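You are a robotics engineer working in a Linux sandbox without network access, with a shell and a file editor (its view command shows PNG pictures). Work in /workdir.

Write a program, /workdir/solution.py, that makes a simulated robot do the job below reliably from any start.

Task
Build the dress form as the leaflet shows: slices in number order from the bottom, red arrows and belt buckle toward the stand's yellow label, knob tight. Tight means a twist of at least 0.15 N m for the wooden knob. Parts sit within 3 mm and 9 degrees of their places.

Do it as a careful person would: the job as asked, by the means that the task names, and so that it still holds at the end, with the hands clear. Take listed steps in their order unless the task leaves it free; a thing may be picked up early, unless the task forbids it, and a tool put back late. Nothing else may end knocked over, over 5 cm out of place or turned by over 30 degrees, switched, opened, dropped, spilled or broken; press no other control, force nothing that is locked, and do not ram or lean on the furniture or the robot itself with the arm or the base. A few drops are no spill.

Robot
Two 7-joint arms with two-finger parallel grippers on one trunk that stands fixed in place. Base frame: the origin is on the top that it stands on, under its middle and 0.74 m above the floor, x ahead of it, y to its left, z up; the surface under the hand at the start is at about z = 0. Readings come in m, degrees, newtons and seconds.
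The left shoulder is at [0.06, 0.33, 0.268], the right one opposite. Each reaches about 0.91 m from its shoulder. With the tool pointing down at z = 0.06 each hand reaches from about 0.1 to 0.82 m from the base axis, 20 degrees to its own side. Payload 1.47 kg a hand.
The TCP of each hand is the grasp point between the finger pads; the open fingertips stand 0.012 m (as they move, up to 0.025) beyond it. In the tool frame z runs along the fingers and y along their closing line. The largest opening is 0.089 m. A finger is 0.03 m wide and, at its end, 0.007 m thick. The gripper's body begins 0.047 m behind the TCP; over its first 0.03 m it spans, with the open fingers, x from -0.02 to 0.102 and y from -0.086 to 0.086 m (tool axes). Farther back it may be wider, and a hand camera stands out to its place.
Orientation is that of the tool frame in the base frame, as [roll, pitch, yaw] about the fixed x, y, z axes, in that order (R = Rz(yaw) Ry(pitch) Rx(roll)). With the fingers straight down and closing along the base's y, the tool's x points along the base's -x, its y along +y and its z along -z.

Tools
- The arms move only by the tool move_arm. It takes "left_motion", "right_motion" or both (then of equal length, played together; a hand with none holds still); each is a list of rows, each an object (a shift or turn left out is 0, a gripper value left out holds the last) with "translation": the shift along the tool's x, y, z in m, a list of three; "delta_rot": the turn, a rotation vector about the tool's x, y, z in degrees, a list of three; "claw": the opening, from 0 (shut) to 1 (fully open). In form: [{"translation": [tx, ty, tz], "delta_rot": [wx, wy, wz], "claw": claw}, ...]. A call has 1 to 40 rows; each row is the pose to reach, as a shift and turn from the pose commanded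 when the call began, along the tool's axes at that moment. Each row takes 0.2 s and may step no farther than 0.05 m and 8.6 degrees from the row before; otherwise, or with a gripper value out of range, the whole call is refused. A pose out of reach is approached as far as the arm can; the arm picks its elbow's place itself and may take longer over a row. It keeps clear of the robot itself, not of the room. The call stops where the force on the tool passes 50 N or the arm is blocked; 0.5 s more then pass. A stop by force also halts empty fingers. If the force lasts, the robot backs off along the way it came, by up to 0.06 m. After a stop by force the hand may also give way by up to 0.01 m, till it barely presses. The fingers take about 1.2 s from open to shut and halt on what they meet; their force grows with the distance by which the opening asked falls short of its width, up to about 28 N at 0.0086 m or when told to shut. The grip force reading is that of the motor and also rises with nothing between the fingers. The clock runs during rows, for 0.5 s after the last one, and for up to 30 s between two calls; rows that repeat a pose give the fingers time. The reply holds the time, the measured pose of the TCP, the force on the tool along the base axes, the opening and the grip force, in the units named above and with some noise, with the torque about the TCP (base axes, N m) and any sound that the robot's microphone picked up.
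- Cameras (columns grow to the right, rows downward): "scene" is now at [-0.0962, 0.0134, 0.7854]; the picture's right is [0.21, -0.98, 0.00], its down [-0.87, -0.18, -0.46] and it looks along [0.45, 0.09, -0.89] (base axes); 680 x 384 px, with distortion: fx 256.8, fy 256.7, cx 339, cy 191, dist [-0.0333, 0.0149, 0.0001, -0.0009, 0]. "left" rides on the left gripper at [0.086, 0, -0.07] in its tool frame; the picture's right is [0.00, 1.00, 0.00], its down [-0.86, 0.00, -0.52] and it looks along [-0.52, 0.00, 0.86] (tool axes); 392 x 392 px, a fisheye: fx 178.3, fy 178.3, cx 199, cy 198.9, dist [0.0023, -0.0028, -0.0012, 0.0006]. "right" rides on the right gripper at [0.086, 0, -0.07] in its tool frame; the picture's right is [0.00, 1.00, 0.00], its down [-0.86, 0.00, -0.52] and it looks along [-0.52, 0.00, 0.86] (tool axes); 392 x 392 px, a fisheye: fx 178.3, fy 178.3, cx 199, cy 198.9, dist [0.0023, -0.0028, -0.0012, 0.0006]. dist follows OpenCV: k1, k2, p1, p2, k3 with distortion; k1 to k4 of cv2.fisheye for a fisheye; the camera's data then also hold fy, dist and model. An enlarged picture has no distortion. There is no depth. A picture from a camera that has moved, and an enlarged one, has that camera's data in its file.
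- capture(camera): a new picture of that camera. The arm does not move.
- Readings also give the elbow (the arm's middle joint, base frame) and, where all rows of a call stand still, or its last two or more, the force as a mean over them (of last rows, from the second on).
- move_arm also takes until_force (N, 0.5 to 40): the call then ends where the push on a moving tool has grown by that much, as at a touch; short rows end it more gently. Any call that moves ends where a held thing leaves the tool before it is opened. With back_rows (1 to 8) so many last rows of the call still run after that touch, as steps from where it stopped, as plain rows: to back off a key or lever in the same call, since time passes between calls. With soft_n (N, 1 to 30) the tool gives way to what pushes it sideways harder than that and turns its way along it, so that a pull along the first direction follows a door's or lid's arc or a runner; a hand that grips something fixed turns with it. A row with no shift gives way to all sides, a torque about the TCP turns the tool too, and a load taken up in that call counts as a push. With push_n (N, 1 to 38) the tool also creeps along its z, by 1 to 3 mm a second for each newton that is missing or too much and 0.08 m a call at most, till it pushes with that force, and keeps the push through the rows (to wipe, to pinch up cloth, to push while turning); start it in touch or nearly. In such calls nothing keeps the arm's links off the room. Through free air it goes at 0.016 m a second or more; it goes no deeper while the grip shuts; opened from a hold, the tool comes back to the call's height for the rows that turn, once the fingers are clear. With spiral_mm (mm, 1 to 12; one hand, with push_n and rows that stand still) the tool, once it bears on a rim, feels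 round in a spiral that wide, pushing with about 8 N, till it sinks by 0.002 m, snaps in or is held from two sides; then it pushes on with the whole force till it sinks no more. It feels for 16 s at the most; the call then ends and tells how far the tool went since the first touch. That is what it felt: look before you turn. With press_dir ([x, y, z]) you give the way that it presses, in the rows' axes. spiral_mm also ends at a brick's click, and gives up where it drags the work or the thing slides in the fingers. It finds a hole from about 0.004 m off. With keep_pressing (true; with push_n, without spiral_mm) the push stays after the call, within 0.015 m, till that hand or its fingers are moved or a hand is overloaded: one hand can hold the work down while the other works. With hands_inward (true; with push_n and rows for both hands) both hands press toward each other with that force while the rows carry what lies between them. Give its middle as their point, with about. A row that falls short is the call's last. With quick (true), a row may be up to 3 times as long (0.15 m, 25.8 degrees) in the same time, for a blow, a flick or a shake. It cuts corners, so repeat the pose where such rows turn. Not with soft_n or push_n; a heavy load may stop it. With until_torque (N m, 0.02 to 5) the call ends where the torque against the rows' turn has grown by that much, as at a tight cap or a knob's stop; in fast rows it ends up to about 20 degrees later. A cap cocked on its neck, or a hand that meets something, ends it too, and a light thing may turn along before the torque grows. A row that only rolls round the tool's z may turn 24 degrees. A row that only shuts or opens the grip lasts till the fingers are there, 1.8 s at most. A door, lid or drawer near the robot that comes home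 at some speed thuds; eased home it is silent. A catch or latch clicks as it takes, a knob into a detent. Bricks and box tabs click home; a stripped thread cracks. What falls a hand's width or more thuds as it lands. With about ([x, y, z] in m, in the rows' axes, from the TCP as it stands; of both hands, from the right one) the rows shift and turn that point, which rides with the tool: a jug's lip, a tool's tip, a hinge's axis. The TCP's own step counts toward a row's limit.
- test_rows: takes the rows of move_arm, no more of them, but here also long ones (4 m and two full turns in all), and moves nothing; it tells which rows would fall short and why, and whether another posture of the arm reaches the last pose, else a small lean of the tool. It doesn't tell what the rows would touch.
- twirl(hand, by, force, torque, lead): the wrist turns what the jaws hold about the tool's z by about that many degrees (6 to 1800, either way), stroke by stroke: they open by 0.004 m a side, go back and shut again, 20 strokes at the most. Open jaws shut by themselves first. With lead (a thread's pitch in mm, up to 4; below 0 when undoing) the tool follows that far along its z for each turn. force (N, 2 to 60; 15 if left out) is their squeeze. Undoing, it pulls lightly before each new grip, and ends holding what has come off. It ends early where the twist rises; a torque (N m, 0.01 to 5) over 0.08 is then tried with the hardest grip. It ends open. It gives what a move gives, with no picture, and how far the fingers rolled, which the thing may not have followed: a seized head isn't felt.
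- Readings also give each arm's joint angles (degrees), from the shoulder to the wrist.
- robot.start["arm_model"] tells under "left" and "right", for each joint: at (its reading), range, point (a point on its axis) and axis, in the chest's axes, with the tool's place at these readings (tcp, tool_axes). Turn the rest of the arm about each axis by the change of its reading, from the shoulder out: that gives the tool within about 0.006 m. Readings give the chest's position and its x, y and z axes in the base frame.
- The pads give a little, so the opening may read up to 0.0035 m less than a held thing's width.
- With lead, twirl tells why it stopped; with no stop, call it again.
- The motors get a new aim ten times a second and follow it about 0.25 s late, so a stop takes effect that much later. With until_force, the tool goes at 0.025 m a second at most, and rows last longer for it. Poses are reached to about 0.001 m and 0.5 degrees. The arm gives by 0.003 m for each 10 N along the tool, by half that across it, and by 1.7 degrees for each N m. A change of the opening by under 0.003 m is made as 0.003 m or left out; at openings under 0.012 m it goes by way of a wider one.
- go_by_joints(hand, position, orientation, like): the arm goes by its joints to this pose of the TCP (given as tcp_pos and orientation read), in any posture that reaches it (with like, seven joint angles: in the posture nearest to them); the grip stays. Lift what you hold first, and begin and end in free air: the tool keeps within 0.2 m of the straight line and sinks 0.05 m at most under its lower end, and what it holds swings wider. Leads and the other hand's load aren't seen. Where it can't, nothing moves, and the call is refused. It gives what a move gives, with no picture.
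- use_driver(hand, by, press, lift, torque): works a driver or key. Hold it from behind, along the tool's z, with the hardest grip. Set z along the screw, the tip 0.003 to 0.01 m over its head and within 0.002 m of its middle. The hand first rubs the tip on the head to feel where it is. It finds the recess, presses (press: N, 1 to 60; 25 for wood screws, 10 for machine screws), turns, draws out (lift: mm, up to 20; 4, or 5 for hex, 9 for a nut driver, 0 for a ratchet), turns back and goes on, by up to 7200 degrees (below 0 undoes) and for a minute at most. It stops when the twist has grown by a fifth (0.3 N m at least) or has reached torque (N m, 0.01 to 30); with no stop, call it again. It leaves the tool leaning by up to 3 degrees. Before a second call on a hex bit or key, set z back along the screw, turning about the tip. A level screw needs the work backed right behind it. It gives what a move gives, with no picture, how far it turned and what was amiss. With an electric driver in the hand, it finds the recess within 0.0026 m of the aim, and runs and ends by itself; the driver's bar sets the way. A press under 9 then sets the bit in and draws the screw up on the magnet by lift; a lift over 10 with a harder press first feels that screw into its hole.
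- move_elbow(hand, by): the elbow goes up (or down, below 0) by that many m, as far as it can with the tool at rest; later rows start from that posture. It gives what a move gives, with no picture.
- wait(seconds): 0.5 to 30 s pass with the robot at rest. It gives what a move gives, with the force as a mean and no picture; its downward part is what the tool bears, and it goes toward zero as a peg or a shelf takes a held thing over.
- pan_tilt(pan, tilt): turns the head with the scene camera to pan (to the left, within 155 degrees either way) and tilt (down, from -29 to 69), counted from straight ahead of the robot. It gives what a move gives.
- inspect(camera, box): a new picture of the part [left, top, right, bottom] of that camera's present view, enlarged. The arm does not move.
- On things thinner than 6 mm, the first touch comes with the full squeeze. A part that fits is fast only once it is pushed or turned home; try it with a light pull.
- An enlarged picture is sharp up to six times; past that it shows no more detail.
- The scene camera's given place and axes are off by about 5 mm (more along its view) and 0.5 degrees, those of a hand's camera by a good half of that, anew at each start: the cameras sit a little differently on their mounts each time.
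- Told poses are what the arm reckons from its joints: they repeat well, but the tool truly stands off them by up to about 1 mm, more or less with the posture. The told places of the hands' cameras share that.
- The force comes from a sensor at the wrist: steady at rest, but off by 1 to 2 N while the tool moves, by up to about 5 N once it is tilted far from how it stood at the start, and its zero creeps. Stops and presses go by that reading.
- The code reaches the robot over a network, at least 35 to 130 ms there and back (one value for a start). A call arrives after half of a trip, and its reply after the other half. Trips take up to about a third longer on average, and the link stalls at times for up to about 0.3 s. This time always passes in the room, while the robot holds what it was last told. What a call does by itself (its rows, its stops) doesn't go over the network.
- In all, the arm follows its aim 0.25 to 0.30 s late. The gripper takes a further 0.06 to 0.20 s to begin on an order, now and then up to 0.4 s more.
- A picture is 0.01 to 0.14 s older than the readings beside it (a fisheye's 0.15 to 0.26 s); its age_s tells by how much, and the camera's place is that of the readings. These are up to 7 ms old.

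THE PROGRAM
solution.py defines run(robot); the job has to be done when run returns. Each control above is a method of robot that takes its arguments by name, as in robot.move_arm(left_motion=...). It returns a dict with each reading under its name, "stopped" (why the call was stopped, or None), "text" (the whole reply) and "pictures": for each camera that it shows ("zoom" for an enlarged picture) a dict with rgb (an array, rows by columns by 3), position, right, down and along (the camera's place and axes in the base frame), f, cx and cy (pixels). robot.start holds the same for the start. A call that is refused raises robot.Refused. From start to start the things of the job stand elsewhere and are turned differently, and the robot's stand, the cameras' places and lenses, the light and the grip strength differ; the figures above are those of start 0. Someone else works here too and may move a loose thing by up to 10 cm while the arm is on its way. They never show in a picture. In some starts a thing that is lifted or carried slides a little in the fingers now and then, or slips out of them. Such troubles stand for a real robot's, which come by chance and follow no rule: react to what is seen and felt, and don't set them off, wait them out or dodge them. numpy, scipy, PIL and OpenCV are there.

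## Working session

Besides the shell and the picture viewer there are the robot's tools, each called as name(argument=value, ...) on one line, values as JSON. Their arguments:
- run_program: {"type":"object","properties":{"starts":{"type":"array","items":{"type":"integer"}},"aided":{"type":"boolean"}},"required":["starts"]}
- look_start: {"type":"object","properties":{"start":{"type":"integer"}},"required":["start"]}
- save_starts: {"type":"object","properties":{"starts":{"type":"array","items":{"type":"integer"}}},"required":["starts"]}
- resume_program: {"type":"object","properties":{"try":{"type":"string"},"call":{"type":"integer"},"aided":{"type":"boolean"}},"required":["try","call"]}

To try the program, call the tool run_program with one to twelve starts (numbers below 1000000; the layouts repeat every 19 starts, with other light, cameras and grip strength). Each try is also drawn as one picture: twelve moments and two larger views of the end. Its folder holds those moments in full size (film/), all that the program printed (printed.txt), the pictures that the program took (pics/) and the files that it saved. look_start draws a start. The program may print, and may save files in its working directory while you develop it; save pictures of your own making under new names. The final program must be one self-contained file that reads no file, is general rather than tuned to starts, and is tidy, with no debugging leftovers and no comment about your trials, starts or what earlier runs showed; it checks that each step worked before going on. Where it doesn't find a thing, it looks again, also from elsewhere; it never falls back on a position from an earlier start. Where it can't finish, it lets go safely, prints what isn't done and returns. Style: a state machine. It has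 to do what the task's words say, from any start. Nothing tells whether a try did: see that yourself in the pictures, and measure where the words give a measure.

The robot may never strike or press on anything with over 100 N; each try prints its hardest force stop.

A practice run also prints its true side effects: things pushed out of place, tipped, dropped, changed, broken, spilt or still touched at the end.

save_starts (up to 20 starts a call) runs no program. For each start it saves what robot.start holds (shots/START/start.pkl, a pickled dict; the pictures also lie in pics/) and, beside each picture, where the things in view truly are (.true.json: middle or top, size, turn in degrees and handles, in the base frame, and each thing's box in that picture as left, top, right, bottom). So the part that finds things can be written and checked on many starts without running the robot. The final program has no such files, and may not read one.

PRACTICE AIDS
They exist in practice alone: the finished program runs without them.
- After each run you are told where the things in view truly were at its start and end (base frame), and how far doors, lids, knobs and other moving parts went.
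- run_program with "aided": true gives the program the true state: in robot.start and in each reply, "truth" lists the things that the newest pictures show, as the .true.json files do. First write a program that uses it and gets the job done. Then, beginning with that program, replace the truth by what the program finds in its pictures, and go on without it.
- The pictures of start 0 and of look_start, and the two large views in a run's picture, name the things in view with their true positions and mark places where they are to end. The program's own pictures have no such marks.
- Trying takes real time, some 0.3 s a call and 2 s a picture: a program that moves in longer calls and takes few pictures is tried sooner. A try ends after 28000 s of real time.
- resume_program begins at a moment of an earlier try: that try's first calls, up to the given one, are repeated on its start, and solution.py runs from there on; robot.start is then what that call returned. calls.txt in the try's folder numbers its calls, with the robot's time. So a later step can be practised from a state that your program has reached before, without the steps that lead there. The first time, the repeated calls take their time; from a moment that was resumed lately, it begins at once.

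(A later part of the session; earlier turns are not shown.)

```bash
cd /workdir; cat src/e_room.py src/f_arm.py
```

```text
# ---------------------------------------------------------------------------------- keeping clear

OPEN = 0.089
FINGER_HALF_WIDTH = 0.015
TRAVEL_HEIGHT = 0.38


def fingertip(opening):
    """How far the fingertips stand beyond the TCP; they advance as they close."""
    return np.interp(opening, [0.025, 0.04, 0.055, 0.07, OPEN], [0.0248, 0.0238, 0.0217, 0.018, 0.012])


def hand_balls(*openings):
    """Balls (x, y, z, radius) in the tool frame that outline the hand at these openings."""
    balls = [(0.094, 0, -0.084, 0.018), (0.06, 0, -0.11, 0.012), (-0.044, 0, -0.103, 0.02),
             (0, 0, -0.15, 0.045), (0, 0, -0.19, 0.05), (0, 0, -0.25, 0.055), (-0.057, 0, -0.085, 0),
             (-0.02, 0, -0.047, 0), (-0.005, 0, -0.047, 0), (0.01, 0, -0.047, 0), (0.03, 0, -0.047, 0)]
    for side in (-1, 1):
        balls += [(0.101, side * 0.013, -0.0665, 0.002), (0.113, side * 0.013, -0.087, 0.002),
                  (-0.057, side * 0.018, -0.085, 0), (-0.057, side * 0.018, -0.122, 0),
                  (0.005, side * 0.024, -0.075, 0.03), (0.003, side * 0.02, -0.115, 0.037)]
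        for opening in openings:
            tip, inner = fingertip(opening), opening / 2
            balls += [(x, side * (inner + y), tip - z, 0.0005) for y in (0, 0.007)
                      for x in (-FINGER_HALF_WIDTH, 0, FINGER_HALF_WIDTH) for z in (0, 0.015, 0.03)]
            balls += [(0, side * (inner + 0.007), tip - 0.019, 0.009),
                      (0, side * (inner + 0.01), tip - 0.046, 0.015),
                      (0, side * (inner + 0.031), tip - 0.075, 0.015)]
    return np.array(balls, float)


class Room:
    """What the arms must not touch: upright prisms with rounded ends, and convex solids."""

    def __init__(self):
        self.prisms = []
        self.solids = []
        self.add_solid([(UP, (0, 0, 0))])
        self.add_prism((0, 0), 0.055, 0.05)
        self.add_prism((-0.01, 0), 0.045, 1.0)
        for y in (-0.33, 0.33):
            self.add_prism((0.06, y), 0.068, 0.2)
            self.add_prism((0.06, y), 0.105, 0.36, bottom=0.16)

    def add_prism(self, middle, radius, top, bottom=-1.0, yaw=0.0, half_length=0.0):
        along = np.radians(yaw)
        self.prisms.append((*middle[:2], np.cos(along), np.sin(along), half_length, radius, bottom, top))

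    def add_solid(self, faces):
        """Each face is an outward normal and a point on the face."""
        normals = np.array([np.divide(normal, norm(normal)) for normal, _ in faces])
        self.solids.append((normals, (normals * [point for _, point in faces]).sum(1)))

    def add_part(self, shape, pose, margin, headroom):
        body = carry(pose, shape.body)
        length, width = np.ptp(body @ turn("z", yaw_of(pose)), axis=0)[:2]
        if tilt_of(pose) > 45:
            width = length = norm(shape.size[1:])
        self.add_prism(carry(pose, shape.middle), width / 2 + margin, body[:, 2].max() + headroom,
                       yaw=yaw_of(pose), half_length=max(length - width, 0) / 2)

    def gap(self, points, radii):
        """The smallest gap left by balls with these middles (..., balls, 3)."""
        x, y, cos, sin, half_length, radius, bottom, top = np.array(self.prisms).T
        dx, dy, z = points[..., 0, None] - x, points[..., 1, None] - y, points[..., 2, None]
        beside = np.hypot(np.maximum(abs(dx * cos + dy * sin) - half_length, 0), dy * cos - dx * sin) - radius
        beyond = np.maximum(z - top, bottom - z)
        gaps = np.where((beside > 0) & (beyond > 0), np.hypot(beside, beyond), np.maximum(beside, beyond)).min(-1)
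        for normals, offsets in self.solids:
            gaps = np.minimum(gaps, (points @ normals.T - offsets).max(-1))
        return (gaps - radii).min(-1)

    def hand_gap(self, path, balls):
        """The smallest gap that the hand leaves on its way along the poses."""
        return self.gap(np.array([carry(pose, balls[:, :3]) for pose in stations(path, 0.015, 5)]), balls[:, 3]).min()


class Chain:
    """The kinematics of one arm, for many postures at once."""

    LINK_RADII = np.array([0.09, 0.07, 0.07, 0.07, 0.065, 0.06])

    def __init__(self, model, chest):
        self.rest = np.array(model["at"])
        self.low, self.high = np.array(model["range"]).T
        self.points = carry(chest, model["point"])
        axes = np.array(model["axis"]) @ chest[:3, :3].T
        self.axes = axes / norm(axes, axis=1)[:, None]
        self.tool = chest @ frame(model["tcp"], Rotation.from_matrix(np.transpose(model["tool_axes"])).as_matrix())
        self.shoulder = self.points[0]
        self.side = np.sign(self.shoulder[1])
        self.skew = np.array([np.cross(np.eye(3), axis) for axis in self.axes])

    def forward(self, postures):
        """The tool's pose, and a point and the axis of each joint."""
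        turned = np.radians(postures - self.rest)[..., None, None]
        joints = np.eye(3) + np.sin(turned) * self.skew + (1 - np.cos(turned)) * (self.skew @ self.skew)
        moved = np.tile(np.eye(4), (len(postures), 1, 1))
        points, axes = np.zeros((2, len(postures), 7, 3))
        for j in range(7):
            points[:, j] = moved[:, :3, :3] @ self.points[j] + moved[:, :3, 3]
            axes[:, j] = moved[:, :3, :3] @ self.axes[j]
            moved[:, :3, :3] = moved[:, :3, :3] @ joints[:, j]
            moved[:, :3, 3] = points[:, j] - moved[:, :3, :3] @ self.points[j]
        return moved @ self.tool, points, axes

    def solve(self, pose, postures):
        """The postures nearest to the given ones that reach the pose, and which of them do."""
        for _ in range(25):
            tools, points, axes = self.forward(postures)
            miss = np.hstack([pose[:3, 3] - tools[:, :3, 3], 0.25 * rotation_vector(pose @ inv(tools))])
            if abs(miss).max() < 2e-4:
                break
            slopes = np.concatenate([np.cross(axes, tools[:, None, :3, 3] - points), 0.25 * axes], 2)
            square = slopes.transpose(0, 2, 1) @ slopes + 1e-4 * np.eye(6)
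            step = (slopes @ np.linalg.solve(square, miss[..., None]))[..., 0]
            postures = postures + np.degrees(step) / np.maximum(1, abs(step).max(1) / 0.4)[:, None]
        return postures, norm(miss, axis=1) < 1e-3

    def bearing(self, position):
        """The direction of a place as seen from the shoulder."""
        return np.degrees(np.arctan2(position[1] - self.shoulder[1], position[0] - self.shoulder[0]))

    def postures(self, pose):
        bearing = -self.side * self.bearing(carry(pose, (0, 0, -0.15)))
        heading = -self.side * np.degrees(np.arctan2(pose[1, 0], pose[0, 0]))
        seeds = [(bearing + swivel, lift, -0.7 * swivel, 110, 0, 80, wrap(bearing - heading))
                 for swivel in range(-75, 76, 15) for lift in (-30, 30)]
        postures, reached = self.solve(pose, np.array(seeds, float))
        postures[:, ::2] = wrap(postures[:, ::2])
        return postures[reached]

    def slack(self, postures):
        """Degrees left to the nearest joint limit or to a stretched wrist."""
        to_limit = np.minimum(postures - self.low, self.high - postures).min(-1)
        return np.minimum(to_limit, postures[..., 5])

    def links(self, postures):
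        """Middles of balls along the elbow and forearm; LINK_RADII are their radii."""
        _, points, axes = self.forward(postures)
        forearm = -self.side * axes[:, 4]
        return np.stack([points[:, 3]] + [points[:, 4] - back * forearm for back in (0.32, 0.24, 0.16, 0.08, 0)], 1)

    def rate(self, postures, path, room, caution=1.0):
        """How well each posture can follow the path of poses from its first one; -inf if it cannot."""
        slack, gap, elbow = np.full((3, len(postures)), np.inf)
        for pose in stations(path, 0.07, 20):
            postures, reached = self.solve(pose, postures)
            links = self.links(postures)
            slack = np.minimum(slack, np.where(reached, self.slack(postures), -1))
            gap = np.minimum(gap, room.gap(links, self.LINK_RADII))
            elbow = np.minimum(elbow, links[:, 0, 2])
        score = elbow + 0.006 * np.minimum(slack, 25) + np.minimum(gap, 0.03)
        clear = (slack > 6 * caution) & (gap > 0.02 * (caution - 1)) & (elbow > 0.3 + 0.08 * caution)
        return np.where(clear, score, -np.inf)


# ---------------------------------------------------------------------------------- the robot

PARKED_POSTURE = np.array([15.0, -45, -45, 106, -31, 107, 60])
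READY_POSTURE = np.array([15.0, -15, 0, 100, 0, 95, 0])


class Trouble(Exception):
    """A step did not work out; the state machine decides how to go on."""


class Eye:
    """One camera. `correction` takes its told pose to its true one."""

    def __init__(self, robot, name):
        self.robot, self.name = robot, name
        self.lens = robot.start["pictures"][name]
        self.correction = np.eye(4)
        colours = self.lens["rgb"].reshape(-1, 3).astype(float)
        lit = colours[(colours.min(1) > 30) & (colours.max(1) < 235)]
        greys = lit[np.ptp(lit, axis=1) < 0.3 * lit.max(1)]
        self.cast = np.median(greys / greys[:, 1:2], axis=0)

    def pixels(self, rays):
        """Where directions in the camera's frame fall in its whole picture."""
        k, off_axis = self.lens["dist"], np.maximum(np.hypot(rays[:, 0], rays[:, 1]), 1e-9)
        if self.lens["model"] == "fisheye":
            bent = np.arctan2(off_axis, rays[:, 2])
        else:
            bent = off_axis / np.maximum(rays[:, 2], 1e-3)
        bent = bent * (1 + k[0] * bent ** 2 + k[1] * bent ** 4)
        return rays[:, :2] * (self.lens["f"] * bent / off_axis)[:, None] + (self.lens["cx"], self.lens["cy"])

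    def zoom(self, told, points):
        """An enlarged picture that holds the points, taken from the told pose of the camera."""
        height, width = self.lens["rgb"].shape[:2]
        pixels = self.pixels(carry(inv(told @ self.correction), points))
        low = np.clip(pixels.min(0), 0, (width - 20, height - 20))
        high = np.clip(pixels.max(0), low + 20, (width, height))
        return self.enlarge((*low, *high))

    def enlarge(self, box):
        reply = self.robot.inspect(camera=self.name, box=[int(round(edge)) for edge in box])
        return View(reply["pictures"]["zoom"], self)


class Arm:
    """One arm with its hand and camera. `aim` follows the pose that the robot was last told."""

    def __init__(self, robot, name):
        self.robot, self.name = robot, name
        start = robot.start
        self.readings = start
        chest = frame(start["chest position"], Rotation.from_matrix(np.transpose(start["chest axes"])).as_matrix())
        self.chain = Chain(start["arm_model"][name], chest)
        self.eye = Eye(robot, name)
        self.mount = inv(self.pose) @ camera_pose(start["pictures"][name])
        self.aim = self.pose
        self.calibrated = False
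        self.parked = False

    def read(self, key):
        return np.array(self.readings[f"{self.name}_{key}"], float)

    @property
    def pose(self):
        return frame(self.read("tcp_pos"), turn("xyz", self.read("orientation")))

    @property
    def opening(self):
        return float(self.read("gripper_width"))

    @property
    def posture(self):
        return self.read("joint angles")[None]

    @property
    def wrench(self):
        """The force on the tool and the torque about the TCP."""
        return np.array([self.read("contact_force"), self.read("torque")])

    def rows(self, pose, step):
        step = max(step, distance(self.aim, pose) / 36)
        relative = [inv(self.aim) @ station for station in stations([self.aim, pose], step, 7)[1:]]
        return [{"translation": row[:3, 3].tolist(), "delta_rot": np.degrees(rotation_vector(row)).tolist()}
                for row in relative]

    def move(self, pose, step=0.04, opening=None, settle=False, **options):
        """Goes straight to the pose; gives the reason if the robot stopped on the way."""
        rows = self.rows(pose, step)
        if opening is not None:
            rows[0]["claw"] = float(np.clip(opening / OPEN, 0, 1))
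        if settle:
            rows += [dict(rows[-1]), dict(rows[-1])]
        self.parked = False
        self.readings = self.robot.move_arm(**{f"{self.name}_motion": rows}, **options)
        stopped, start, way = self.readings["stopped"], self.aim, (pose - self.aim)[:3, 3]
        if stopped and norm(way) > 1e-4:
            self.aim = between(start, pose, (self.pose - start)[:3, 3] @ way / (way @ way))
        else:
            self.aim = pose
        self.catch_up(0 if "soft_n" in options or "push_n" in options else 0.0012 if settle else 0.003)
        return stopped

    def catch_up(self, play):
        """Sets `aim` right by the readings, if they differ from it by more than the arm's play."""
        if angle(self.aim, self.pose) > 1:
            self.aim = self.pose
        elif distance(self.aim, self.pose) > play:
            self.aim = frame(self.pose[:3, 3], self.aim[:3, :3])

    def reach(self, pose, **options):
        """Moves through free air, and makes up for a small miss; tells whether the arm got to the pose."""
        for _ in range(3):
            if stopped := self.move(pose, **options):
                raise Trouble(f"the {self.name} hand was stopped ({stopped})")
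            if not 0 < distance(self.aim, pose) < 0.015:
                break
        return distance(self.pose, pose) < 0.004 and angle(self.pose, pose) < 2

    def go(self, pose, **options):
        if not self.reach(pose, **options):
            raise Trouble(f"the {self.name} hand fell short")

    def set_opening(self, opening):
        self.readings = self.robot.move_arm(**{f"{self.name}_motion": [{"claw": float(min(opening / OPEN, 1))}]})

    def twirl(self, degrees, torque, lead):
        """Screws what lies between the fingers; gives the reason if the robot stopped early."""
        self.readings = self.robot.twirl(hand=self.name, by=degrees, torque=torque, lead=lead)
        self.aim = self.pose
        return self.readings["stopped"]

    def rise(self, room):
        """Goes up to travel height; where that is out of reach, with the hand more upright and nearer."""
        for share in (0, 0.4, 1):
            if self.aim[2, 3] > TRAVEL_HEIGHT - 0.01:
                return
            upright = frame(self.aim[:3, 3], hand_axes(yaw_of(self.aim @ FLIPPED), 0))
            nearer = -0.04 * turn("z", self.chain.bearing(self.aim[:3, 3]))[:, 0]
            pose = at_height(between(self.aim, shifted(upright, nearer), share), TRAVEL_HEIGHT)
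            if not share or room.hand_gap([self.aim, pose], hand_balls(self.opening)) > 0:
                self.reach(pose)
        if self.aim[2, 3] < TRAVEL_HEIGHT - 0.03:
            raise Trouble(f"the {self.name} hand cannot rise")

    def by_joints(self, pose, posture):
        """Goes by the joints from one high pose to another; tells whether the robot found a way."""
        euler = Rotation.from_matrix(pose[:3, :3]).as_euler("xyz", degrees=True)
        try:
            self.readings = self.robot.go_by_joints(hand=self.name, position=pose[:3, 3].tolist(),
                                                    orientation=euler.tolist(), like=posture.tolist())
        except self.robot.Refused:
            return False
        self.parked, self.aim = False, pose
        self.catch_up(0.003)
        if self.readings["stopped"]:
            raise Trouble(f"the {self.name} arm was held up ({self.readings['stopped']})")
        return True

    def swing(self, pose, postures):
        """Goes by the joints to the pose in one of the postures, if need be by way of an easy posture."""
        for roll in (None, self.posture[0, 6], postures[0][6]):
            if roll is not None:
                easy = np.append(READY_POSTURE[:6], np.clip(roll, -150, 150))
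                self.by_joints(self.chain.forward(easy[None])[0][0], easy)
            if any(self.by_joints(pose, posture) for posture in postures[:2]):
                return
        raise Trouble(f"the {self.name} arm found no way")

    def plan(self, path, room):
        """(Score, posture) of each way to come down from travel height and follow the path, the best first."""
        path = [at_height(path[0], max(TRAVEL_HEIGHT, path[0][2, 3]))] + list(path)
        postures, ways = self.chain.postures(path[0]), []
        if len(postures):
            scores = self.chain.rate(postures, path, room) - 1e-4 * abs(postures - self.posture).max(1)
            for index in np.argsort(-scores):
                if np.isfinite(scores[index]) and all(abs(postures[index] - other).max() > 20 for _, other in ways):
                    ways.append((scores[index], postures[index]))
        return ways

    def can_follow(self, path, room, caution=1.0):
        """Whether the arm can go on along the path as it stands."""
        return np.isfinite(self.chain.rate(self.posture, [self.aim] + list(path), room, caution)[0])

    def travel(self, path, room, balls):
        """Goes to the path's first pose, low if there is room, in a posture that can follow the rest."""
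        goal = path[0]
        for height in (0, 0.14, TRAVEL_HEIGHT):
            route = [at_height(pose, height) for pose in (self.aim, goal) if pose[2, 3] < height] + [goal]
            if room.hand_gap([self.aim] + route, balls) > 0.004 and self.can_follow(route + path[1:], room):
                if all(self.reach(pose, settle=pose is goal) for pose in route):
                    return
                break
        ways = self.plan(path, room)
        if not ways:
            raise Trouble(f"the {self.name} arm has no way there")
        self.rise(room)
        self.swing(at_height(goal, max(TRAVEL_HEIGHT, goal[2, 3])), [posture for _, posture in ways])
        self.go(goal, settle=True)

    def park(self, room):
        if not self.parked:
            self.rise(room)
            side = self.chain.side
            self.swing(frame((0.2, side * 0.64, 0.42), hand_axes(side * 90, 0)), [PARKED_POSTURE])
            self.parked = True

    def look(self, place, radius, height=0.02):
        """An enlarged picture of an upright cylinder about that place."""
        rims = np.vstack([circle(radius, z) for z in (-height / 2, height / 2)])
        return self.eye.zoom(self.pose @ self.mount, rims + place)
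```

```bash
cd /workdir; cat src/g_bench.py src/h_grips.py
```

```text
# ---------------------------------------------------------------------------------- the bench

class Bench:
    """What the cameras have shown so far."""

    def __init__(self):
        self.parts = {}
        self.mounted = []
        self.board = self.leaflet = self.stand = None
        self.measured = False

    def is_drawing(self, view, sighting):
        """Whether what was seen is printed on the leaflet."""
        sheet = self.leaflet @ frame(rotation=turn("x", 60))
        across = view.on_plane(view.project(sighting.place), sheet)[0]
        return carry(inv(sheet), sighting.place)[2] < 0 and abs(across) < 0.215

    def sightings(self, views):
        """The best sighting of each thing in the pictures that is on the table and not yet mounted."""
        found = []
        for view in views:
            for sighting in find_parts(view):
                ray = sighting.place - view.pose[:3, 3]
                near = norm((sighting.place - self.board[:3, 3])[:2]) < 0.6 and -ray[2] > 0.4 * norm(ray)
                if near and sighting.shape not in self.mounted and not self.is_drawing(view, sighting):
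                    found.append(sighting)
        return {sighting.shape: sighting for sighting in sorted(found, key=lambda sighting: sighting.score)}

    def place(self, sighting, doubt):
        """Notes where a part is. One that is tilted by less than `doubt` degrees is taken to lie flat."""
        shape = sighting.shape
        if tilt_of(sighting.pose) < doubt:
            on_board = (abs(carry(inv(self.board), sighting.place)) < BOARD.size / 2)[:2].all()
            flat = level(sighting.place, yaw_of(sighting.pose)) @ frame(-shape.middle)
            floor = BOARD_HEIGHT if on_board else 0
            sighting.pose = at_height(flat, max(flat[2, 3], floor - 0.0005))
        self.parts[shape] = sighting

    def note(self, views):
        seen = self.sightings(views)
        for shape, sighting in seen.items():
            if shape is not STAND:
                self.place(sighting, 30 if shape is KNOB else 8)
        return seen

    def shift(self, offset):
        """Corrects what the head has seen by what a hand has measured."""
        self.measured = True
        self.board, self.leaflet = shifted(self.board, offset), shifted(self.leaflet, offset)
        for sighting in self.parts.values():
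            sighting.pose = shifted(sighting.pose, offset)

    def room(self, without=None, margin=0.003):
        room = Room()
        if self.stand is None:
            return room
        board, leaflet = self.board, self.leaflet
        room.add_solid([(UP, carry(board, (0, 0, BOARD_HEIGHT)))] + [
            (side * board[:3, axis], carry(board, side * (BOARD.size / 2 + margin) * (1, 1, 0)))
            for axis in (0, 1) for side in (-1, 1)])
        room.add_solid([(leaflet[:3, :3] @ (0, -0.866, 0.5), carry(leaflet, (0, -0.005 - margin, 0))),
                        (UP, (0, 0, 0.275))] +
                       [(side * leaflet[:3, 0], carry(leaflet, (side * (0.215 + margin), 0, 0))) for side in (-1, 1)])
        room.add_solid([(-leaflet[:3, 1], carry(leaflet, (0, 0.17, 0)))])
        for side in (-1, 1):
            room.add_solid([(board[:3, :3] @ (-1.2 * side, 0, 1), carry(board, (side * 0.455, 0, 0))), (UP, 0.3 * UP)])
        for radius, top in ((0.06, 0.016), (0.018, SLICES[0].seat), (POST_RADIUS, POST_HEIGHT + margin)):
            room.add_prism(self.stand[:2, 3], radius + margin, self.stand[2, 3] + top)
        for shape in self.mounted:
            room.add_part(shape, shifted(self.stand, shape.seat * UP), 0.001, 0)
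        for shape, sighting in self.parts.items():
            if shape is not without:
                room.add_part(shape, sighting.pose, margin, margin)
        return room

    def post_hides(self, place, lens):
        """Whether the stand may be in the way of a look from the lens at a place beside it."""
        ray = np.linspace(place, lens, 12) - self.stand[:3, 3]
        near = (norm(ray[:, :2], axis=1) < 0.05) & (ray[:, 2] < POST_HEIGHT)
        return near.any() and not near[0]

    def free_spots(self, shape):
        """Places on the board for the part, those with more room round them first."""
        spots = carry(self.board, [(x, y, BOARD_HEIGHT) for x in np.arange(-0.3, 0.301, 0.02)
                                   for y in np.arange(-0.09, 0.051, 0.02)])
        gaps = np.minimum(norm((spots - self.stand[:3, 3])[:, :2], axis=1) - 0.09, 0.1)
        for other, sighting in self.parts.items():
            if other is not shape:
                gaps = np.minimum(gaps, norm((spots - sighting.place)[:, :2], axis=1) - other.size[0] / 2)
        chosen = []
        for index in np.argsort(-gaps):
            if gaps[index] > shape.size[0] / 2 + 0.005 and all(norm(spots[index] - spot) > 0.05 for spot in chosen):
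                chosen.append(spots[index])
        return chosen


# ---------------------------------------------------------------------------------- grips

HOVER = 0.095
FINGER_ROOM = 0.016

# Lean, and how far the fingertips' lowest corner stands from the middle toward the lean. A leaning
# hand lets the post pass beside it.
MOUNTING_LEANS = [(0, 0), (28, 0.007), (38, 0.008), (35, 0.009)]
MOVING_LEANS = [(0, 0), (-25, 0.006), (25, 0.006), (-45, 0.008)]
RIGHTING_LEANS = [(-55, 0.011), (-45, 0.011), (35, 0.011), (26, 0.011)]


@dataclass
class Grip:
    arm: Arm
    tool: np.ndarray
    width: float
    held: np.ndarray

    @property
    def opening(self):
        return min(OPEN, self.width + FINGER_ROOM)

    @property
    def approach(self):
        return [shifted(self.tool, HOVER * UP), self.tool]

    @property
    def balls(self):
        return hand_balls(self.width, self.opening)


def on_its_side(pose):
    return 45 < tilt_of(pose) < 135


def nearest_alike(shape, pose, other):
    """Of the poses in which the part looks the same, the one nearest to another."""
    spin = yaw_of(inv(pose) @ other)
    return pose @ level((0, 0, 0), spin - wrap(spin, shape.symmetry) if shape.symmetry else spin)


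def underside(shape, pose):
    """The frame in the middle of the part's underside as it lies, and its size along that frame's axes."""
    axes = pose[:3, :3]
    if on_its_side(pose):
        across = np.cross(UP, axes[:, 2]) / norm(np.cross(UP, axes[:, 2]))
        axes = np.column_stack([axes[:, 2], across, np.cross(axes[:, 2], across)])
    elif tilt_of(pose) > 90:
        axes = axes @ turn("x", 180)
    body = carry(pose, shape.body) @ axes
    middle = (body.min(0) + body.max(0)) / 2
    return frame(axes @ (middle[0], middle[1], body[:, 2].min()), axes), np.ptp(body, axis=0)


def grips(arm, shape, pose, leans, room):
    """Ways for the arm to take the part across its width, each as low as the room allows."""
    base, size = underside(shape, pose)
    headings = range(0, 360, {0: 30, 180: 90, 360: 180}[shape.symmetry])
    lowest = {KNOB: 0.012, NECK: 0.004}.get(shape, 0.0015)
    if on_its_side(pose):
        headings, lowest = (0, 180), 0.003
    for (lean, offset), heading in product(leans, headings):
        width = size[0 if heading % 180 == 90 else 1] + (0.002 if shape is BELT else 0)
        axes = hand_axes(0, lean)
        corner = axes @ (np.sign(lean) * FINGER_HALF_WIDTH, 0, fingertip(width))
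        for lift in lowest + size[2] * np.array([0, 0.08, 0.18, 0.3]):
            tool = base @ level((0, 0, 0), heading) @ frame((np.sign(lean) * offset, 0, lift) - corner, axes)
            grip = Grip(arm, tool, width, inv(tool) @ pose)
            if room.hand_gap(grip.approach, grip.balls) > 0:
                yield grip
                break


def load_balls(shape, held):
    """Balls in the tool frame that outline a held part."""
    return np.insert(carry(held, shape.body[::4]), 3, 0.003, axis=1)


def ease(grip, path, room):
    """How well the arm can take the gripping hand along the path; None if it cannot."""
    if room.hand_gap(path, grip.balls) > 0:
        return max((score for score, _ in grip.arm.plan(path, room)), default=None)
    return None


def retreat(tool):
    """The way on which the opened hand leaves a mounted part, and comes to look at it."""
    return [tool @ frame((0, 0, -0.035)), shifted(tool @ frame((0, 0, -0.05)), 0.045 * UP)]


def mounting_path(grip, shape, stand, room):
    """The best way for the hand from above the post to the part's place, with its ease; or None."""
    ways = []
    for yaw in range(0, 360, shape.symmetry or 45):
        seat = stand @ level(shape.seat * UP, yaw)
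        path = [at_height(seat, stand[2, 3] + POST_HEIGHT + 0.02) @ inv(grip.held), seat @ inv(grip.held)]
        leaving = retreat(path[1])
        score = ease(grip, path + leaving + [at_height(leaving[-1], TRAVEL_HEIGHT - 0.03)], room)
        if score:
            ways.append((score - 0.0003 * angle(grip.tool, path[0]), path))
    return max(ways, key=lambda way: way[0], default=None)
```

```bash
cd /workdir; cat src/i_job.py; cat dev/dbg.py build.py
```

```text
# ---------------------------------------------------------------------------------- the job

ATTEMPTS = 10
TIGHTENING_TORQUE = 0.22


class Job:
    """The state machine. Each state is a method that does one step, checks it and gives the next state."""

    def __init__(self, robot):
        self.robot = robot
        self.arms = [Arm(robot, "left"), Arm(robot, "right")]
        self.head = Eye(robot, "scene")
        self.bench = Bench()
        self.stands = {}
        self.arm = None
        self.grip = None
        self.seat = None
        self.holding = False
        self.tight = False
        self.views = []
        self.shunned = []
        self.attempts = 0
        self.failure = None

    @property
    def shape(self):
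        return ORDER[min(len(self.bench.mounted), len(ORDER) - 1)]

    def run(self, state):
        while state is not None:
            try:
                state = state()
            except (Trouble, self.robot.Refused) as trouble:
                state = self.after(trouble)

    def after(self, trouble):
        self.attempts += 1
        self.failure = str(trouble)
        return self.finish if self.attempts > ATTEMPTS + 1 else self.recover

    # ------------------------------------------------------------------ helpers of the states

    def use(self, arm):
        for other in self.arms:
            if other is not arm:
                other.park(self.bench.room(margin=0))
        self.arm = arm

    def nearer_first(self, place):
        return sorted(self.arms, key=lambda arm: norm(place - arm.chain.shoulder) - 0.05 * (arm is self.arm))

    def view_from_elsewhere(self, arm, place, earlier, range_=0.16, best_lean=0):
        """Brings the arm's camera to face the place, from a side unlike those of the earlier views."""
        room, balls = self.bench.room(margin=0.012), hand_balls(OPEN)
        options = []
        for heading, lean, further in product(range(0, 360, 30), (-25, -10, 5, 25), (0, 0.05, 0.1)):
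            axes = hand_axes(heading, lean)
            pose = frame(place - axes @ carry(arm.mount, (0, 0, range_ + further)), axes)
            novelty = min([80] + [angle(pose @ arm.mount, view.told) for view in earlier])
            hidden = self.bench.post_hides(place, carry(pose, arm.mount[:3, 3]))
            effort = 0.1 * angle(arm.aim, pose) + abs(lean - best_lean) + 400 * further
            options.append((effort - novelty + 100 * hidden, pose))
        for _, pose in sorted(options, key=lambda option: option[0]):
            if room.hand_gap([pose, at_height(pose, TRAVEL_HEIGHT)], balls) > 0 and arm.plan([pose], room):
                self.use(arm)
                arm.travel([pose], self.bench.room(), balls)
                return True
        return False

    def observe(self, shape):
        """Looks at a loose part from where the hand stands; gives the view, or None if it is not there."""
        known = self.bench.parts[shape]
        view = self.arm.look(known.place, shape.size[0] / 2 + (0.016 if self.arm.calibrated else 0.03))
        seen = fit(shape, [view], known.pose)
        if shape is KNOB or seen.score < 0.7:
            seen = max(seen, self.bench.sightings([view]).get(shape, seen), key=lambda sighting: sighting.score)
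        if seen.sure:
            self.bench.place(seen, 10 if shape is KNOB else 3)
            return view
        del self.bench.parts[shape]
        self.bench.note([self.arm.look(known.place, 0.14)])
        return None

    # ------------------------------------------------------------------ finding everything

    def survey(self):
        """Both arms out of the way, and the head's camera over the whole table."""
        bench = self.bench
        for arm in self.arms:
            arm.rise(bench.room(margin=0))
        self.use(None)
        self.robot.pan_tilt(pan=0, tilt=64)
        whole = self.head.enlarge((0, 0, *self.head.lens["rgb"].shape[1::-1]))
        if bench.board is None:
            bench.board = find_sheet(whole, BOARD, np.arange(0.2, 0.5, 0.005), np.arange(-0.25, 0.25, 0.005))
            bench.leaflet = find_sheet(whole, LEAFLET, bench.board[0, 3] + np.arange(0.12, 0.3, 0.005),
                                       np.arange(-0.35, 0.35, 0.005))
        tiles = [self.head.zoom(whole.told, carry(bench.board, oblong(0.2, 0.14, 0.01) + (x, y, 0)))
                 for y in (-0.19, -0.02, 0.14) for x in (-0.3, 0, 0.3)]
        seen = bench.note(tiles)
        if STAND in seen and not self.stands:
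            bench.stand = seen[STAND].pose
        if bench.stand is None:
            bench.board = None
            raise Trouble("the stand is not to be seen")
        return self.choose

    def calibrate(self):
        """Finds how a hand's camera sits on its mount, from four views of one slice."""
        arm = next(arm for arm in self.arms if not arm.calibrated)
        handy = carry(self.bench.board, (-0.18 * arm.chain.side, -0.02, 0))
        slices = sorted((part for part in self.bench.parts.values() if part.shape.number),
                        key=lambda part: norm(part.place - handy))
        if not slices:
            raise Trouble("no slice is to be seen")
        shape, views = slices[self.attempts % len(slices)].shape, []
        for lean in (-25, 25, -10, 25):
            if not self.view_from_elsewhere(arm, self.bench.parts[shape].place, views, best_lean=lean):
                raise Trouble(f"the {arm.name} camera cannot get to {shape.name}")
            views.append(self.observe(shape))
            if views[-1] is None:
                raise Trouble(f"{shape.name} is not where it was")
        start = self.bench.parts[shape].pose
        pose, score = refine(shape, views, at_height(start, BOARD_HEIGHT), LYING_LOOSE,
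                             (0.012, 0.009, 0.006, 0.004, 0.002, 0.001), arm.eye)
        if score < 0.75:
            arm.eye.correction = np.eye(4)
            raise Trouble(f"the {arm.name} camera's views do not agree")
        self.bench.parts[shape].pose = pose
        arm.calibrated = True
        return self.locate_post

    def locate_post(self):
        """Measures where the stand is in the working arm's own reckoning, by its label or its top slice."""
        arm, rough, views = self.arm, self.bench.stand, []
        mark = next((shape for shape in reversed(self.bench.mounted) if shape not in (BELT, CHOKER, KNOB)), STAND)
        seat = shifted(rough, mark.seat * UP)
        target = carry(seat, LABEL.mean(0) / 2 if mark is STAND else mark.middle)
        while len(views) < 2 and self.view_from_elsewhere(arm, target, views, 0.19):
            views.append(arm.look(carry(seat, mark.middle), mark.size[0] / 2 + 0.02))
        if not views:
            raise Trouble(f"the {arm.name} camera cannot get to the stand")
        if mark is STAND:
            pose, score = refine(mark, views, seat, LYING_FLAT, (0.015, 0.01, 0.006, 0.003, 0.0015))
        else:
            pose, score = refine(mark, views, seat, ON_THE_POST, (0.007, 0.004, 0.002, 0.001))
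            pose = shifted(rough, (pose - seat)[:3, 3] * (1, 1, 0))
        if score < 0.3:
            self.stands.clear()
            self.failure = "the stand is not where it seemed to be"
            self.attempts += 1
            return self.survey
        if not self.bench.measured:
            self.bench.shift((pose - rough)[:3, 3])
        self.stands[arm] = self.bench.stand = pose
        return self.choose

    def search(self):
        """Looks for a missing part with the hands' cameras, first where the head cannot see."""
        spots = [(0, 0.11, 0.01)] + [(x, y, 0.01) for y in (-0.08, 0.12, -0.24) for x in (-0.38, 0.38, -0.17, 0.17)]
        for spot in carry(self.bench.board, spots):
            for arm in self.nearer_first(spot):
                if self.view_from_elsewhere(arm, spot, [], 0.26):
                    self.bench.note([arm.look(spot, 0.15)])
                    break
            if self.shape in self.bench.parts:
                return self.choose
        self.attempts += 3
        self.failure = f"{self.shape.name} is not to be found"
        if self.arm not in self.stands:
            return self.locate_post
        return self.check

    # ------------------------------------------------------------------ one part after the other

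    def choose(self):
        if self.tight or self.attempts > ATTEMPTS:
            return self.finish
        if KNOB in self.bench.mounted:
            return self.tighten
        if not all(arm.calibrated for arm in self.arms):
            return self.calibrate
        if self.shape not in self.bench.parts:
            return self.search
        self.views = []
        return self.plan if self.shape.number and not self.attempts else self.inspect

    def inspect(self):
        """A look at the part from a side of its own."""
        place = self.bench.parts[self.shape].place
        if not any(self.view_from_elsewhere(arm, place, self.views) for arm in self.nearer_first(place)):
            return self.plan
        view = self.observe(self.shape)
        if view is None:
            return self.lost
        self.views = [view]
        return self.plan

    def lost(self):
        self.attempts += 1
        self.failure = f"{self.shape.name} was not where it had been seen"
        return self.choose if self.shape in self.bench.parts else self.survey

    def untried(self, grip):
        return not any(arm is grip.arm and distance(tool, grip.tool) < 0.015 and angle(tool, grip.tool) < 8
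                       for arm, tool in self.shunned)

    def mounting_grip(self, pose, arms):
        """The best grip that takes the part from this pose straight onto the post, or None."""
        shape = self.shape
        if tilt_of(pose) > 30:
            return None
        at_post = self.bench.room(without=shape)
        for margin in (0.005, 0.0015):
            room = self.bench.room(without=shape, margin=margin)
            for lean in MOUNTING_LEANS:
                rated = []
                for grip in (grip for arm in arms for grip in grips(arm, shape, pose, [lean], room)):
                    taking = self.untried(grip) and ease(grip, grip.approach, room)
                    mounting = taking and mounting_path(grip, shape, self.bench.stand, at_post)
                    if mounting:
                        staying = 0.08 * (grip.arm is self.arm) - 0.0004 * angle(grip.arm.aim, grip.tool)
                        rated.append((taking + mounting[0] + staying, grip))
                if rated:
                    return max(rated, key=lambda rating: rating[0])[1]
        return None

    def resting_path(self, grip):
        """A way to set the held part down upright on the board, where it can be taken for mounting."""
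        room = self.bench.room(without=self.shape)
        for spot in self.bench.free_spots(self.shape)[:6]:
            poses = [level(spot, yaw_of(self.bench.stand) + yaw) for yaw in range(0, 360, 30)]
            for pose in sorted(poses, key=lambda pose: angle(grip.tool, pose @ inv(grip.held))):
                tool = shifted(pose @ inv(grip.held), 0.002 * UP)
                path = [shifted(tool, 0.06 * UP), tool]
                if ease(grip, path, room) and self.mounting_grip(pose, self.arms):
                    return path
        return None

    def moving_grip(self, pose, arms):
        """A grip that takes the part from this pose to a better place, or None."""
        leans = RIGHTING_LEANS if on_its_side(pose) else MOVING_LEANS
        for margin in (0.004, 0.001):
            room = self.bench.room(without=self.shape, margin=margin)
            for arm in arms:
                for grip in grips(arm, self.shape, pose, leans, room):
                    if self.untried(grip) and ease(grip, grip.approach, room) and self.resting_path(grip):
                        return grip
        return None

    def plan(self):
        part = self.bench.parts[self.shape]
        self.grip = self.mounting_grip(part.pose, self.arms) or self.moving_grip(part.pose, self.nearer_first(part.place))
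        if self.grip:
            self.use(self.grip.arm)
            return self.hover if self.arm in self.stands else self.locate_post
        if self.shunned:
            self.shunned = []
            return self.plan
        return self.drag if self.views else self.inspect

    def drag(self):
        """Draws a part that is hemmed in to where it has more room, with the closed fingers."""
        shape, part = self.shape, self.bench.parts[self.shape]
        room, balls = self.bench.room(without=shape, margin=0), hand_balls(0.0)
        base, size = underside(shape, part.pose)
        rim = carry(part.pose, shape.body)
        rim[:, 2] = base[2, 3] + 0.016
        shifts = [turn("z", bearing) @ (length, 0, 0) for bearing in range(0, 360, 20) for length in (0.02, 0.04)]
        shift = max(shifts, key=lambda way: room.gap(rim + way, 0) - 0.05 * norm(way)
                    + 5 * min(room.gap(rim + way / 2, 0), 0))
        depth = 0.004 if shape is BELT else size[2]
        for arm, heading in product(self.nearer_first(part.place), range(0, 360, 45)):
            touch = frame(carry(base, (0, 0, depth)) + fingertip(0) * UP, hand_axes(heading, 0))
            path = [shifted(touch, 0.07 * UP), touch, shifted(touch, shift * (1.4 if shape is BELT else 1))]
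            if room.hand_gap(path, balls) > -0.003 and arm.plan(path, room):
                break
        else:
            raise Trouble(f"there is no room to take {shape.name}")
        self.use(arm)
        arm.travel(path, self.bench.room(), hand_balls(OPEN))
        arm.set_opening(0)
        arm.go(shifted(touch, 0.015 * UP))
        arm.move(shifted(touch, -0.002 * UP), step=0.002, until_force=2)
        arm.move(at_height(path[2], arm.aim[2, 3]), step=0.004, push_n=4)
        arm.go(shifted(arm.aim, 0.06 * UP))
        arm.set_opening(OPEN)
        part.pose = shifted(part.pose, shift)
        self.attempts += 1
        return self.choose

    def hover(self):
        """Comes above the part and measures it once more."""
        grip, shape = self.grip, self.shape
        expected = self.bench.parts[shape].pose
        room = self.bench.room(without=shape, margin=0.001)
        self.shunned.append((grip.arm, grip.tool))
        grip.arm.travel(grip.approach, self.bench.room(), hand_balls(OPEN))
        view = self.observe(shape)
        if view is None:
            return self.lost
        seen = self.bench.parts[shape]
        both = fit(shape, self.views[-1:] + [view], seen.pose)
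        if both.score > 0.8 * seen.score:
            self.bench.place(both, 10 if shape is KNOB else 3)
        self.views.append(view)
        pose = nearest_alike(shape, self.bench.parts[shape].pose, expected)
        grip.tool = pose @ inv(grip.held)
        if angle(pose, expected) < 25 and room.hand_gap(grip.approach, grip.balls) > -0.0015:
            if grip.arm.can_follow(grip.approach, room, caution=0.3):
                return self.pick
< truncated lines 313-424 >
..., views = self.arm, []
        poses = [shifted(self.stands.get(arm, self.bench.stand), height * UP) for height in heights]
        while len(views) < 3:
            fits = []
            for pose in poses:
                view = arm.look(carry(pose, shape.middle), shape.size[0] / 2 + 0.012, 0.04)
                fits.append(refine(shape, [view], pose, ON_THE_POST, (0.004, 0.002, 0.001)))
                if fits[-1][1] > 0.45:
                    return fits[-1][0]
            views.append(view)
            if not self.view_from_elsewhere(arm, carry(poses[0], shape.middle), views):
                break
        return None

    def check(self):
        """Looks whether the part has come to its place on the stand."""
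        arm, shape = self.arm, self.shape
        self.bench.parts.pop(shape, None)
        pose = self.find_on_post(shape, [shape.seat, entry_height(shape)])
        if pose is None:
            raise Trouble(f"{shape.name} is not on the stand")
        offset = (pose - self.stands[arm])[:3, 3] - shape.seat * UP
        if norm(offset) > 0.004 or tilt_of(pose) > 5:
            self.bench.parts[shape] = Sighting(shape, pose, 1)
            raise Trouble(f"{shape.name} is caught above its place")
        if shape not in GOES_ROUND:
            self.stands[arm] = self.bench.stand = shifted(self.stands[arm], offset * (0.7, 0.7, 0))
        if shape in GOES_ROUND.values():
            self.stands = {arm: self.stands[arm]}
        self.bench.mounted.append(shape)
        self.attempts, self.shunned = 0, []
        return self.choose

    def tighten(self):
        """Takes the knob, which rests on the thread, from straight above and screws it down."""
        arm, room = self.arm, self.bench.room()
        if arm not in self.stands:
            return self.locate_post
        height = KNOB.seat + 0.009 + fingertip(KNOB.size[0])
        tools = [self.stands[arm] @ frame(height * UP, hand_axes(heading, 0)) for heading in range(0, 360, 30)]
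        ways = [(score - 0.001 * abs(posture[6]), tool) for tool in tools for score, posture in arm.plan([tool], room)]
        if not ways:
            self.use(next(other for other in self.arms if other is not arm))
            raise Trouble(f"the {arm.name} hand cannot get above the knob")
        tool = max(ways, key=lambda way: way[0])[1]
        arm.travel([shifted(tool, 0.045 * UP), tool], room, hand_balls(OPEN))
        arm.go(tool, opening=KNOB.size[0] + FINGER_ROOM, step=0.008)
        for _ in range(6):
            if stopped := arm.twirl(1440, TIGHTENING_TORQUE, THREAD_PITCH_MM):
                break
        self.tight = "torque asked for" in (stopped or "")
        self.failure = f"the knob did not come tight ({stopped or 'it turns on'})"
        arm.set_opening(KNOB.size[0] + FINGER_ROOM)
        arm.go(shifted(arm.aim, 0.045 * UP), step=0.015)
        arm.set_opening(OPEN)
        return self.check_knob

    def check_knob(self):
        """Looks from the side whether the knob has come all the way down."""
        arm, views = self.arm, []
        home = shifted(self.stands[arm], (KNOB.seat - THREAD_LENGTH) * UP)
        while len(views) < 3 and self.view_from_elsewhere(arm, carry(home, KNOB.middle), views, best_lean=25):
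            views.append(arm.look(carry(home, KNOB.middle), 0.025, 0.05))
            pose, score = refine(KNOB, views[-1:], shifted(home, 0.002 * UP), ON_THE_THREAD, (0.005, 0.003, 0.001))
            if score > 0.45:
                break
        else:
            self.tight = False
            self.bench.mounted.remove(KNOB)
            return self.check
        self.tight &= pose[2, 3] < home[2, 3] + 0.003
        self.attempts += 3 * (not self.tight)
        return self.choose

    def set_down(self):
        """Puts the held part on the board, to take it anew."""
        grip, arm, shape = self.grip, self.arm, self.shape
        path = self.resting_path(grip)
        if path is None:
            raise Trouble(f"there is no room to set {shape.name} down")
        arm.travel(path, self.bench.room(without=shape), np.vstack([grip.balls, load_balls(shape, grip.held)]))
        arm.go(shifted(path[1], 0.015 * UP))
        arm.move(shifted(path[1], -0.008 * UP), step=0.002, until_force=4)
        self.bench.parts[shape] = Sighting(shape, arm.pose @ grip.held, 1)
        arm.set_opening(grip.opening)
        self.holding = False
        arm.go(shifted(arm.aim, 0.07 * UP))
        arm.set_opening(OPEN)
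        self.attempts += 1
        return self.choose

    def recover(self):
        """Gets the working hand clear, and goes on from what is to be seen then."""
        arm, shape = self.arm, self.shape
        if arm is None or arm.parked:
            return self.survey
        at_post = norm((arm.pose - self.bench.stand)[:2, 3]) < 0.045
        if self.holding:
            arm.set_opening(0)
            if arm.opening > self.grip.width - 0.01:
                self.lower_to(max(at_post * (POST_HEIGHT + 0.02), self.load_height() + 0.04), step=0.015, soft_n=3)
                return self.set_down
            self.holding = False
            self.bench.parts.pop(shape, None)
        arm.set_opening(max(arm.opening, self.grip.opening if self.grip else OPEN))
        arm.move(shifted(arm.aim, max(0.04, 0.14 - arm.aim[2, 3]) * UP), step=0.02)
        arm.move(arm.aim, opening=OPEN, settle=True)
        if shape in self.bench.mounted:
            return self.choose
        if shape in self.bench.parts:
            self.bench.note([arm.look(self.bench.parts[shape].place, 0.13)])
            return self.choose
        return self.survey

    def finish(self):
        """Lays down what is still held, and takes both hands clear."""
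        if self.holding:
            with suppress(Trouble, self.robot.Refused):
                self.lower_to(-BOARD_HEIGHT, step=0.005, until_force=4)
                self.arm.set_opening(self.grip.opening)
        for arm in self.arms:
            with suppress(Trouble, self.robot.Refused):
                arm.park(self.bench.room(margin=0))
        missing = [shape.name for shape in ORDER if shape not in self.bench.mounted]
        if self.tight:
            print("The dress form is built and its knob is tight.")
        else:
            print(f"Not done: {', '.join(missing + ['tightening the knob'])}; {self.failure}.")


def run(robot):
    job = Job(robot)
    job.run(job.survey)


# ======== development only ========
import functools, time as _time, traceback
_NAMES=dict(zip(['hem slice','thigh slice','hip slice','high hip slice','waist slice','rib slice','low bust slice','high bust slice','chest slice','shoulder slice'],SLICES))
_NAMES.update({'miniature belt':BELT,'neck block':NECK,'miniature choker':CHOKER,'wooden knob':KNOB,'dress form stand':STAND})
_D=dict(truth={},clock=0,n=0,job=None,troubles=[])
_say=print
_LOG=open('log.txt','w')
def print(*a,**k):
    k.pop('file',None); _say(*a,file=_LOG,flush=True,**k)
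    t=' '.join(map(str,a))
    if any(w in t for w in('TROUBLE','Not done','is built','REFUSED','Traceback','Error','calls ')): _say(f"[{_D['clock']:.0f}s #{_D['n']}]",t.strip()[:170])
def _p(pose): return f"{(1000*pose[:3,3]).round(1)} y{yaw_of(pose):.1f} t{tilt_of(pose):.1f}"
class _Robot:
    def __init__(s,r): s._r=r; s.start=r.start; s.Refused=r.Refused; s._note(r.start)
    def _note(s,r):
        _D['clock']=r.get('clock',_D['clock'])
        for t in r.get('truth') or []:
            if t['name'] in _NAMES: _D['truth'][_NAMES[t['name']]]=t
    def __getattr__(s,name):
        def call(**k):
            try: r=getattr(s._r,name)(**k)
            except s.Refused as e: _D['n']+=1; print('   REFUSED',name,e); raise
            _D['n']+=1; s._note(r)
            if name in('move_arm','twirl','go_by_joints','wait'):
                h=k.get('hand') or ('left' if 'left_motion' in k else 'right')
                opts={a:b for a,b in k.items() if 'motion' not in a and a not in('position','orientation','like','hand')}
                if opts or r['stopped'] or VERBOSE:
                    j=_D['job']; z=''
                    if j and j.holding:
                        P=frame(r[h+'_tcp_pos'],turn('xyz',r[h+'_orientation']))@j.grip.held; z='load '+_p(P)
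                    print(f"   #{_D['n']} {name} {h} {opts} F{r[h+'_contact_force']} T{r[h+'_torque']} w{r[h+'_gripper_width']} {z} {(r['stopped'] or '')[:60]}")
                    if name=='twirl': print('      ',r['text'][r['text'].find('fingers rolled'):].replace('\n','; '))
                for line in r['text'].split('\n'):
                    if 'sound' in line or 'heard' in line: print('      ',line[:200])
            return r
        return call
_refine=refine
def refine(shape,views,pose,spread,reaches=(0.004,0.002,0.001),eye=None):
    P,q=_refine(shape,views,pose,spread,reaches,eye)
    import sys
    who=sys._getframe(1).f_code.co_name
    if who not in('fit',):
        print(f"   #{_D['n']} {who} {shape.name} q{q:.2f} {_p(P)} moved {(1000*(inv(pose)@P)[:3,3]).round(1)} {np.degrees(rotation_vector(inv(pose)@P)).round(1)}",_err(shape,P))
        if eye: print('   correction',(1000*eye.correction[:3,3]).round(1))
    return P,q
def _err(shape,P):
    t=_D['truth'].get(shape)
    if not t: return ''
    c=carry(P,shape.middle) if shape is not STAND else P[:3,3]+[0,0,0.132]
    return f"ERR {(1000*(c-t['centre'])).round(1)} y{wrap(yaw_of(P)-t['yaw'],shape.symmetry or 1e-9):.0f} t{t.get('tilt',0)}"
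def _wrap(name):
    f=getattr(Job,name)
    @functools.wraps(f)
    def g(self,*a):
        _D['job']=self
        if name in('after',): print('   TROUBLE',a[0])
        elif name!='observe': print(f"[{_D['clock']:.0f}s #{_D['n']}] {name} {self.shape.name} a{self.attempts}")
        r=f(self,*a)
        if name=='observe':
            s=self.bench.parts.get(a[0]); print(f"   #{_D['n']} observe",r is not None,s and f"q{s.score:.2f} {_p(s.pose)} {_err(s.shape,s.pose)}")
        if name=='survey':
            for s in self.bench.parts.values(): print(f"     {s.shape.name} q{s.score:.2f} {_p(s.pose)} {_err(s.shape,s.pose)}")
            print('     stand',_p(self.bench.stand),'missing',[s.name for s in ORDER if s not in self.bench.parts and s not in self.bench.mounted])
        if name=='plan' and self.grip: print('   grip',self.grip.arm.name,'lean',round(180-tilt_of(self.grip.tool)),'head',round(np.degrees(np.arctan2(self.grip.tool[1,0],self.grip.tool[0,0]))))
        if name=='hover' and self.shape is BELT and BELT in self.bench.parts: P=self.bench.parts[BELT].pose; print('   buckle',[(round(buckle_gold([v],P),2),round(buckle_gold([v],P@level((0,0,0),180)),2)) for v in self.views])
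        if name=='pick': print('   width',self.arm.opening,'expected',round(self.grip.width,4))
        if name=='hover' and r==self.pick: s=self.bench.parts[self.shape]; print('   final',_p(s.pose),f'q{s.score:.2f}',_err(s.shape,s.pose))
        if name in('check','survey','release','set_down','carry_to_post') and SAVE: _save(self,r)
        return r
    setattr(Job,name,g)
def _save(job,nxt):
    import pickle
    d=dict(n=_D['n'],next=nxt.__name__,parts={s.name:(v.pose,v.score) for s,v in job.bench.parts.items()},mounted=[s.name for s in job.bench.mounted],
           measured=job.bench.measured,bench=(job.bench.board,job.bench.leaflet,job.bench.stand),stands={a.name:p for a,p in job.stands.items()},head=(job.head.correction,job.head.cast),
           arms={a.name:dict(aim=a.aim,calibrated=a.calibrated,parked=a.parked,mount=a.mount,corr=a.eye.correction,cast=a.eye.cast) for a in job.arms},
           arm=job.arm and job.arm.name,grip=job.grip and (job.grip.tool,job.grip.width,job.grip.held),holding=job.holding,attempts=job.attempts,
           extra={k:v for k,v in job.__dict__.items() if isinstance(v,(np.ndarray,int,float,bool))})
    pickle.dump(d,open(f"state_{_D['n']}.pkl",'wb'))
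for _n in [n for n,f in list(Job.__dict__.items()) if callable(f) and n in STATES.split()]: _wrap(_n)
if QUICK:
    def _quick(self): print('QUICK end, is built'); return None
    Job.tighten=_quick
def run(robot):
    np.set_printoptions(suppress=True,linewidth=200)
    r=_Robot(robot)
    try:
        if RESUME is None:
            import pickle
            first={k:v for k,v in robot.start.items() if k not in('pictures','truth')}; first['pictures']={c:dict(p,rgb=p['rgb'].shape) for c,p in robot.start['pictures'].items()}
            pickle.dump(first,open('first.pkl','wb'))
            job=Job(r); job.run(job.survey)
        else: _resume(r)
    except SystemExit: print('exit')
    except Exception: print(traceback.format_exc()); _say(traceback.format_exc()[-600:])
    print('calls',_D['n'],'clock',_D['clock'])
def _resume(r):
    import pickle,base64,zlib
    first,d=pickle.loads(zlib.decompress(base64.b64decode(RESUME)))
    now=r.start; r.start=first
    for c in first['pictures'].values(): c['rgb']=np.full(c['rgb'],128,np.uint8)
    job=Job(r); _D['job']=job; _D['n']=d['n']; by={s.name:s for s in ORDER}; arms={a.name:a for a in job.arms}
    job.bench.parts={by[n]:Sighting(by[n],*v) for n,v in d['parts'].items()}; job.bench.mounted=[by[n] for n in d['mounted']]
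    job.bench.measured=d.get('measured',True); job.bench.board,job.bench.leaflet,job.bench.stand=d['bench']; job.stands={arms[n]:p for n,p in d['stands'].items()}; job.head.correction,job.head.cast=d['head']
    for n,v in d['arms'].items():
        a=arms[n]; a.aim,a.calibrated,a.parked,a.mount,a.eye.correction,a.eye.cast=[v[k] for k in('aim','calibrated','parked','mount','corr','cast')]
        a.readings=now if n+'_tcp_pos' in now else r.wait(seconds=0.5)
        print('resume',n,_p(a.aim),_p(a.pose))
        if distance(a.aim,a.pose)>0.002: a.aim=a.pose
    job.arm=arms.get(d['arm']); job.grip=d['grip'] and Grip(job.arm,*d['grip']); job.__dict__.update(d['extra'])
    if 'experiment' in globals(): return experiment(job,r)
    job.run(getattr(job,d['next']))
"""build.py final | dev [state.pkl [experiment.py]]"""
import sys,os,pickle,zlib,base64,glob
src=''.join(open(f).read() for f in sorted(glob.glob('/workdir/src/*.py')))
if sys.argv[1]!='final':
    resume=None
    if len(sys.argv)>2:
        d=pickle.load(open(sys.argv[2],'rb')); s=int(os.path.dirname(sys.argv[2]).split('start')[1])
        first=pickle.load(open(os.path.dirname(sys.argv[2])+'/first.pkl','rb'))
        resume=base64.b64encode(zlib.compress(pickle.dumps((first,d)))).decode(); print('resume at call',d['n'],d['next'])
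    states='after observe survey calibrate locate_post search inspect lost plan drag hover pick carry_to_post align thread feel lower release check check_knob tighten set_down recover back_off finish turn_over'
    src+=f"\n\nRESUME={resume!r}\nVERBOSE={int(os.environ.get('V',0))}\nSAVE=True\nQUICK={int(os.environ.get('Q',0))}\nSTATES={states!r}\n"+open('/workdir/dev/dbg.py').read()
    if len(sys.argv)>3: src+=open(sys.argv[3]).read()
open('/workdir/solution.py','w').write(src)
compile(src,'solution.py','exec'); print(src.count('\n'),'lines')
```

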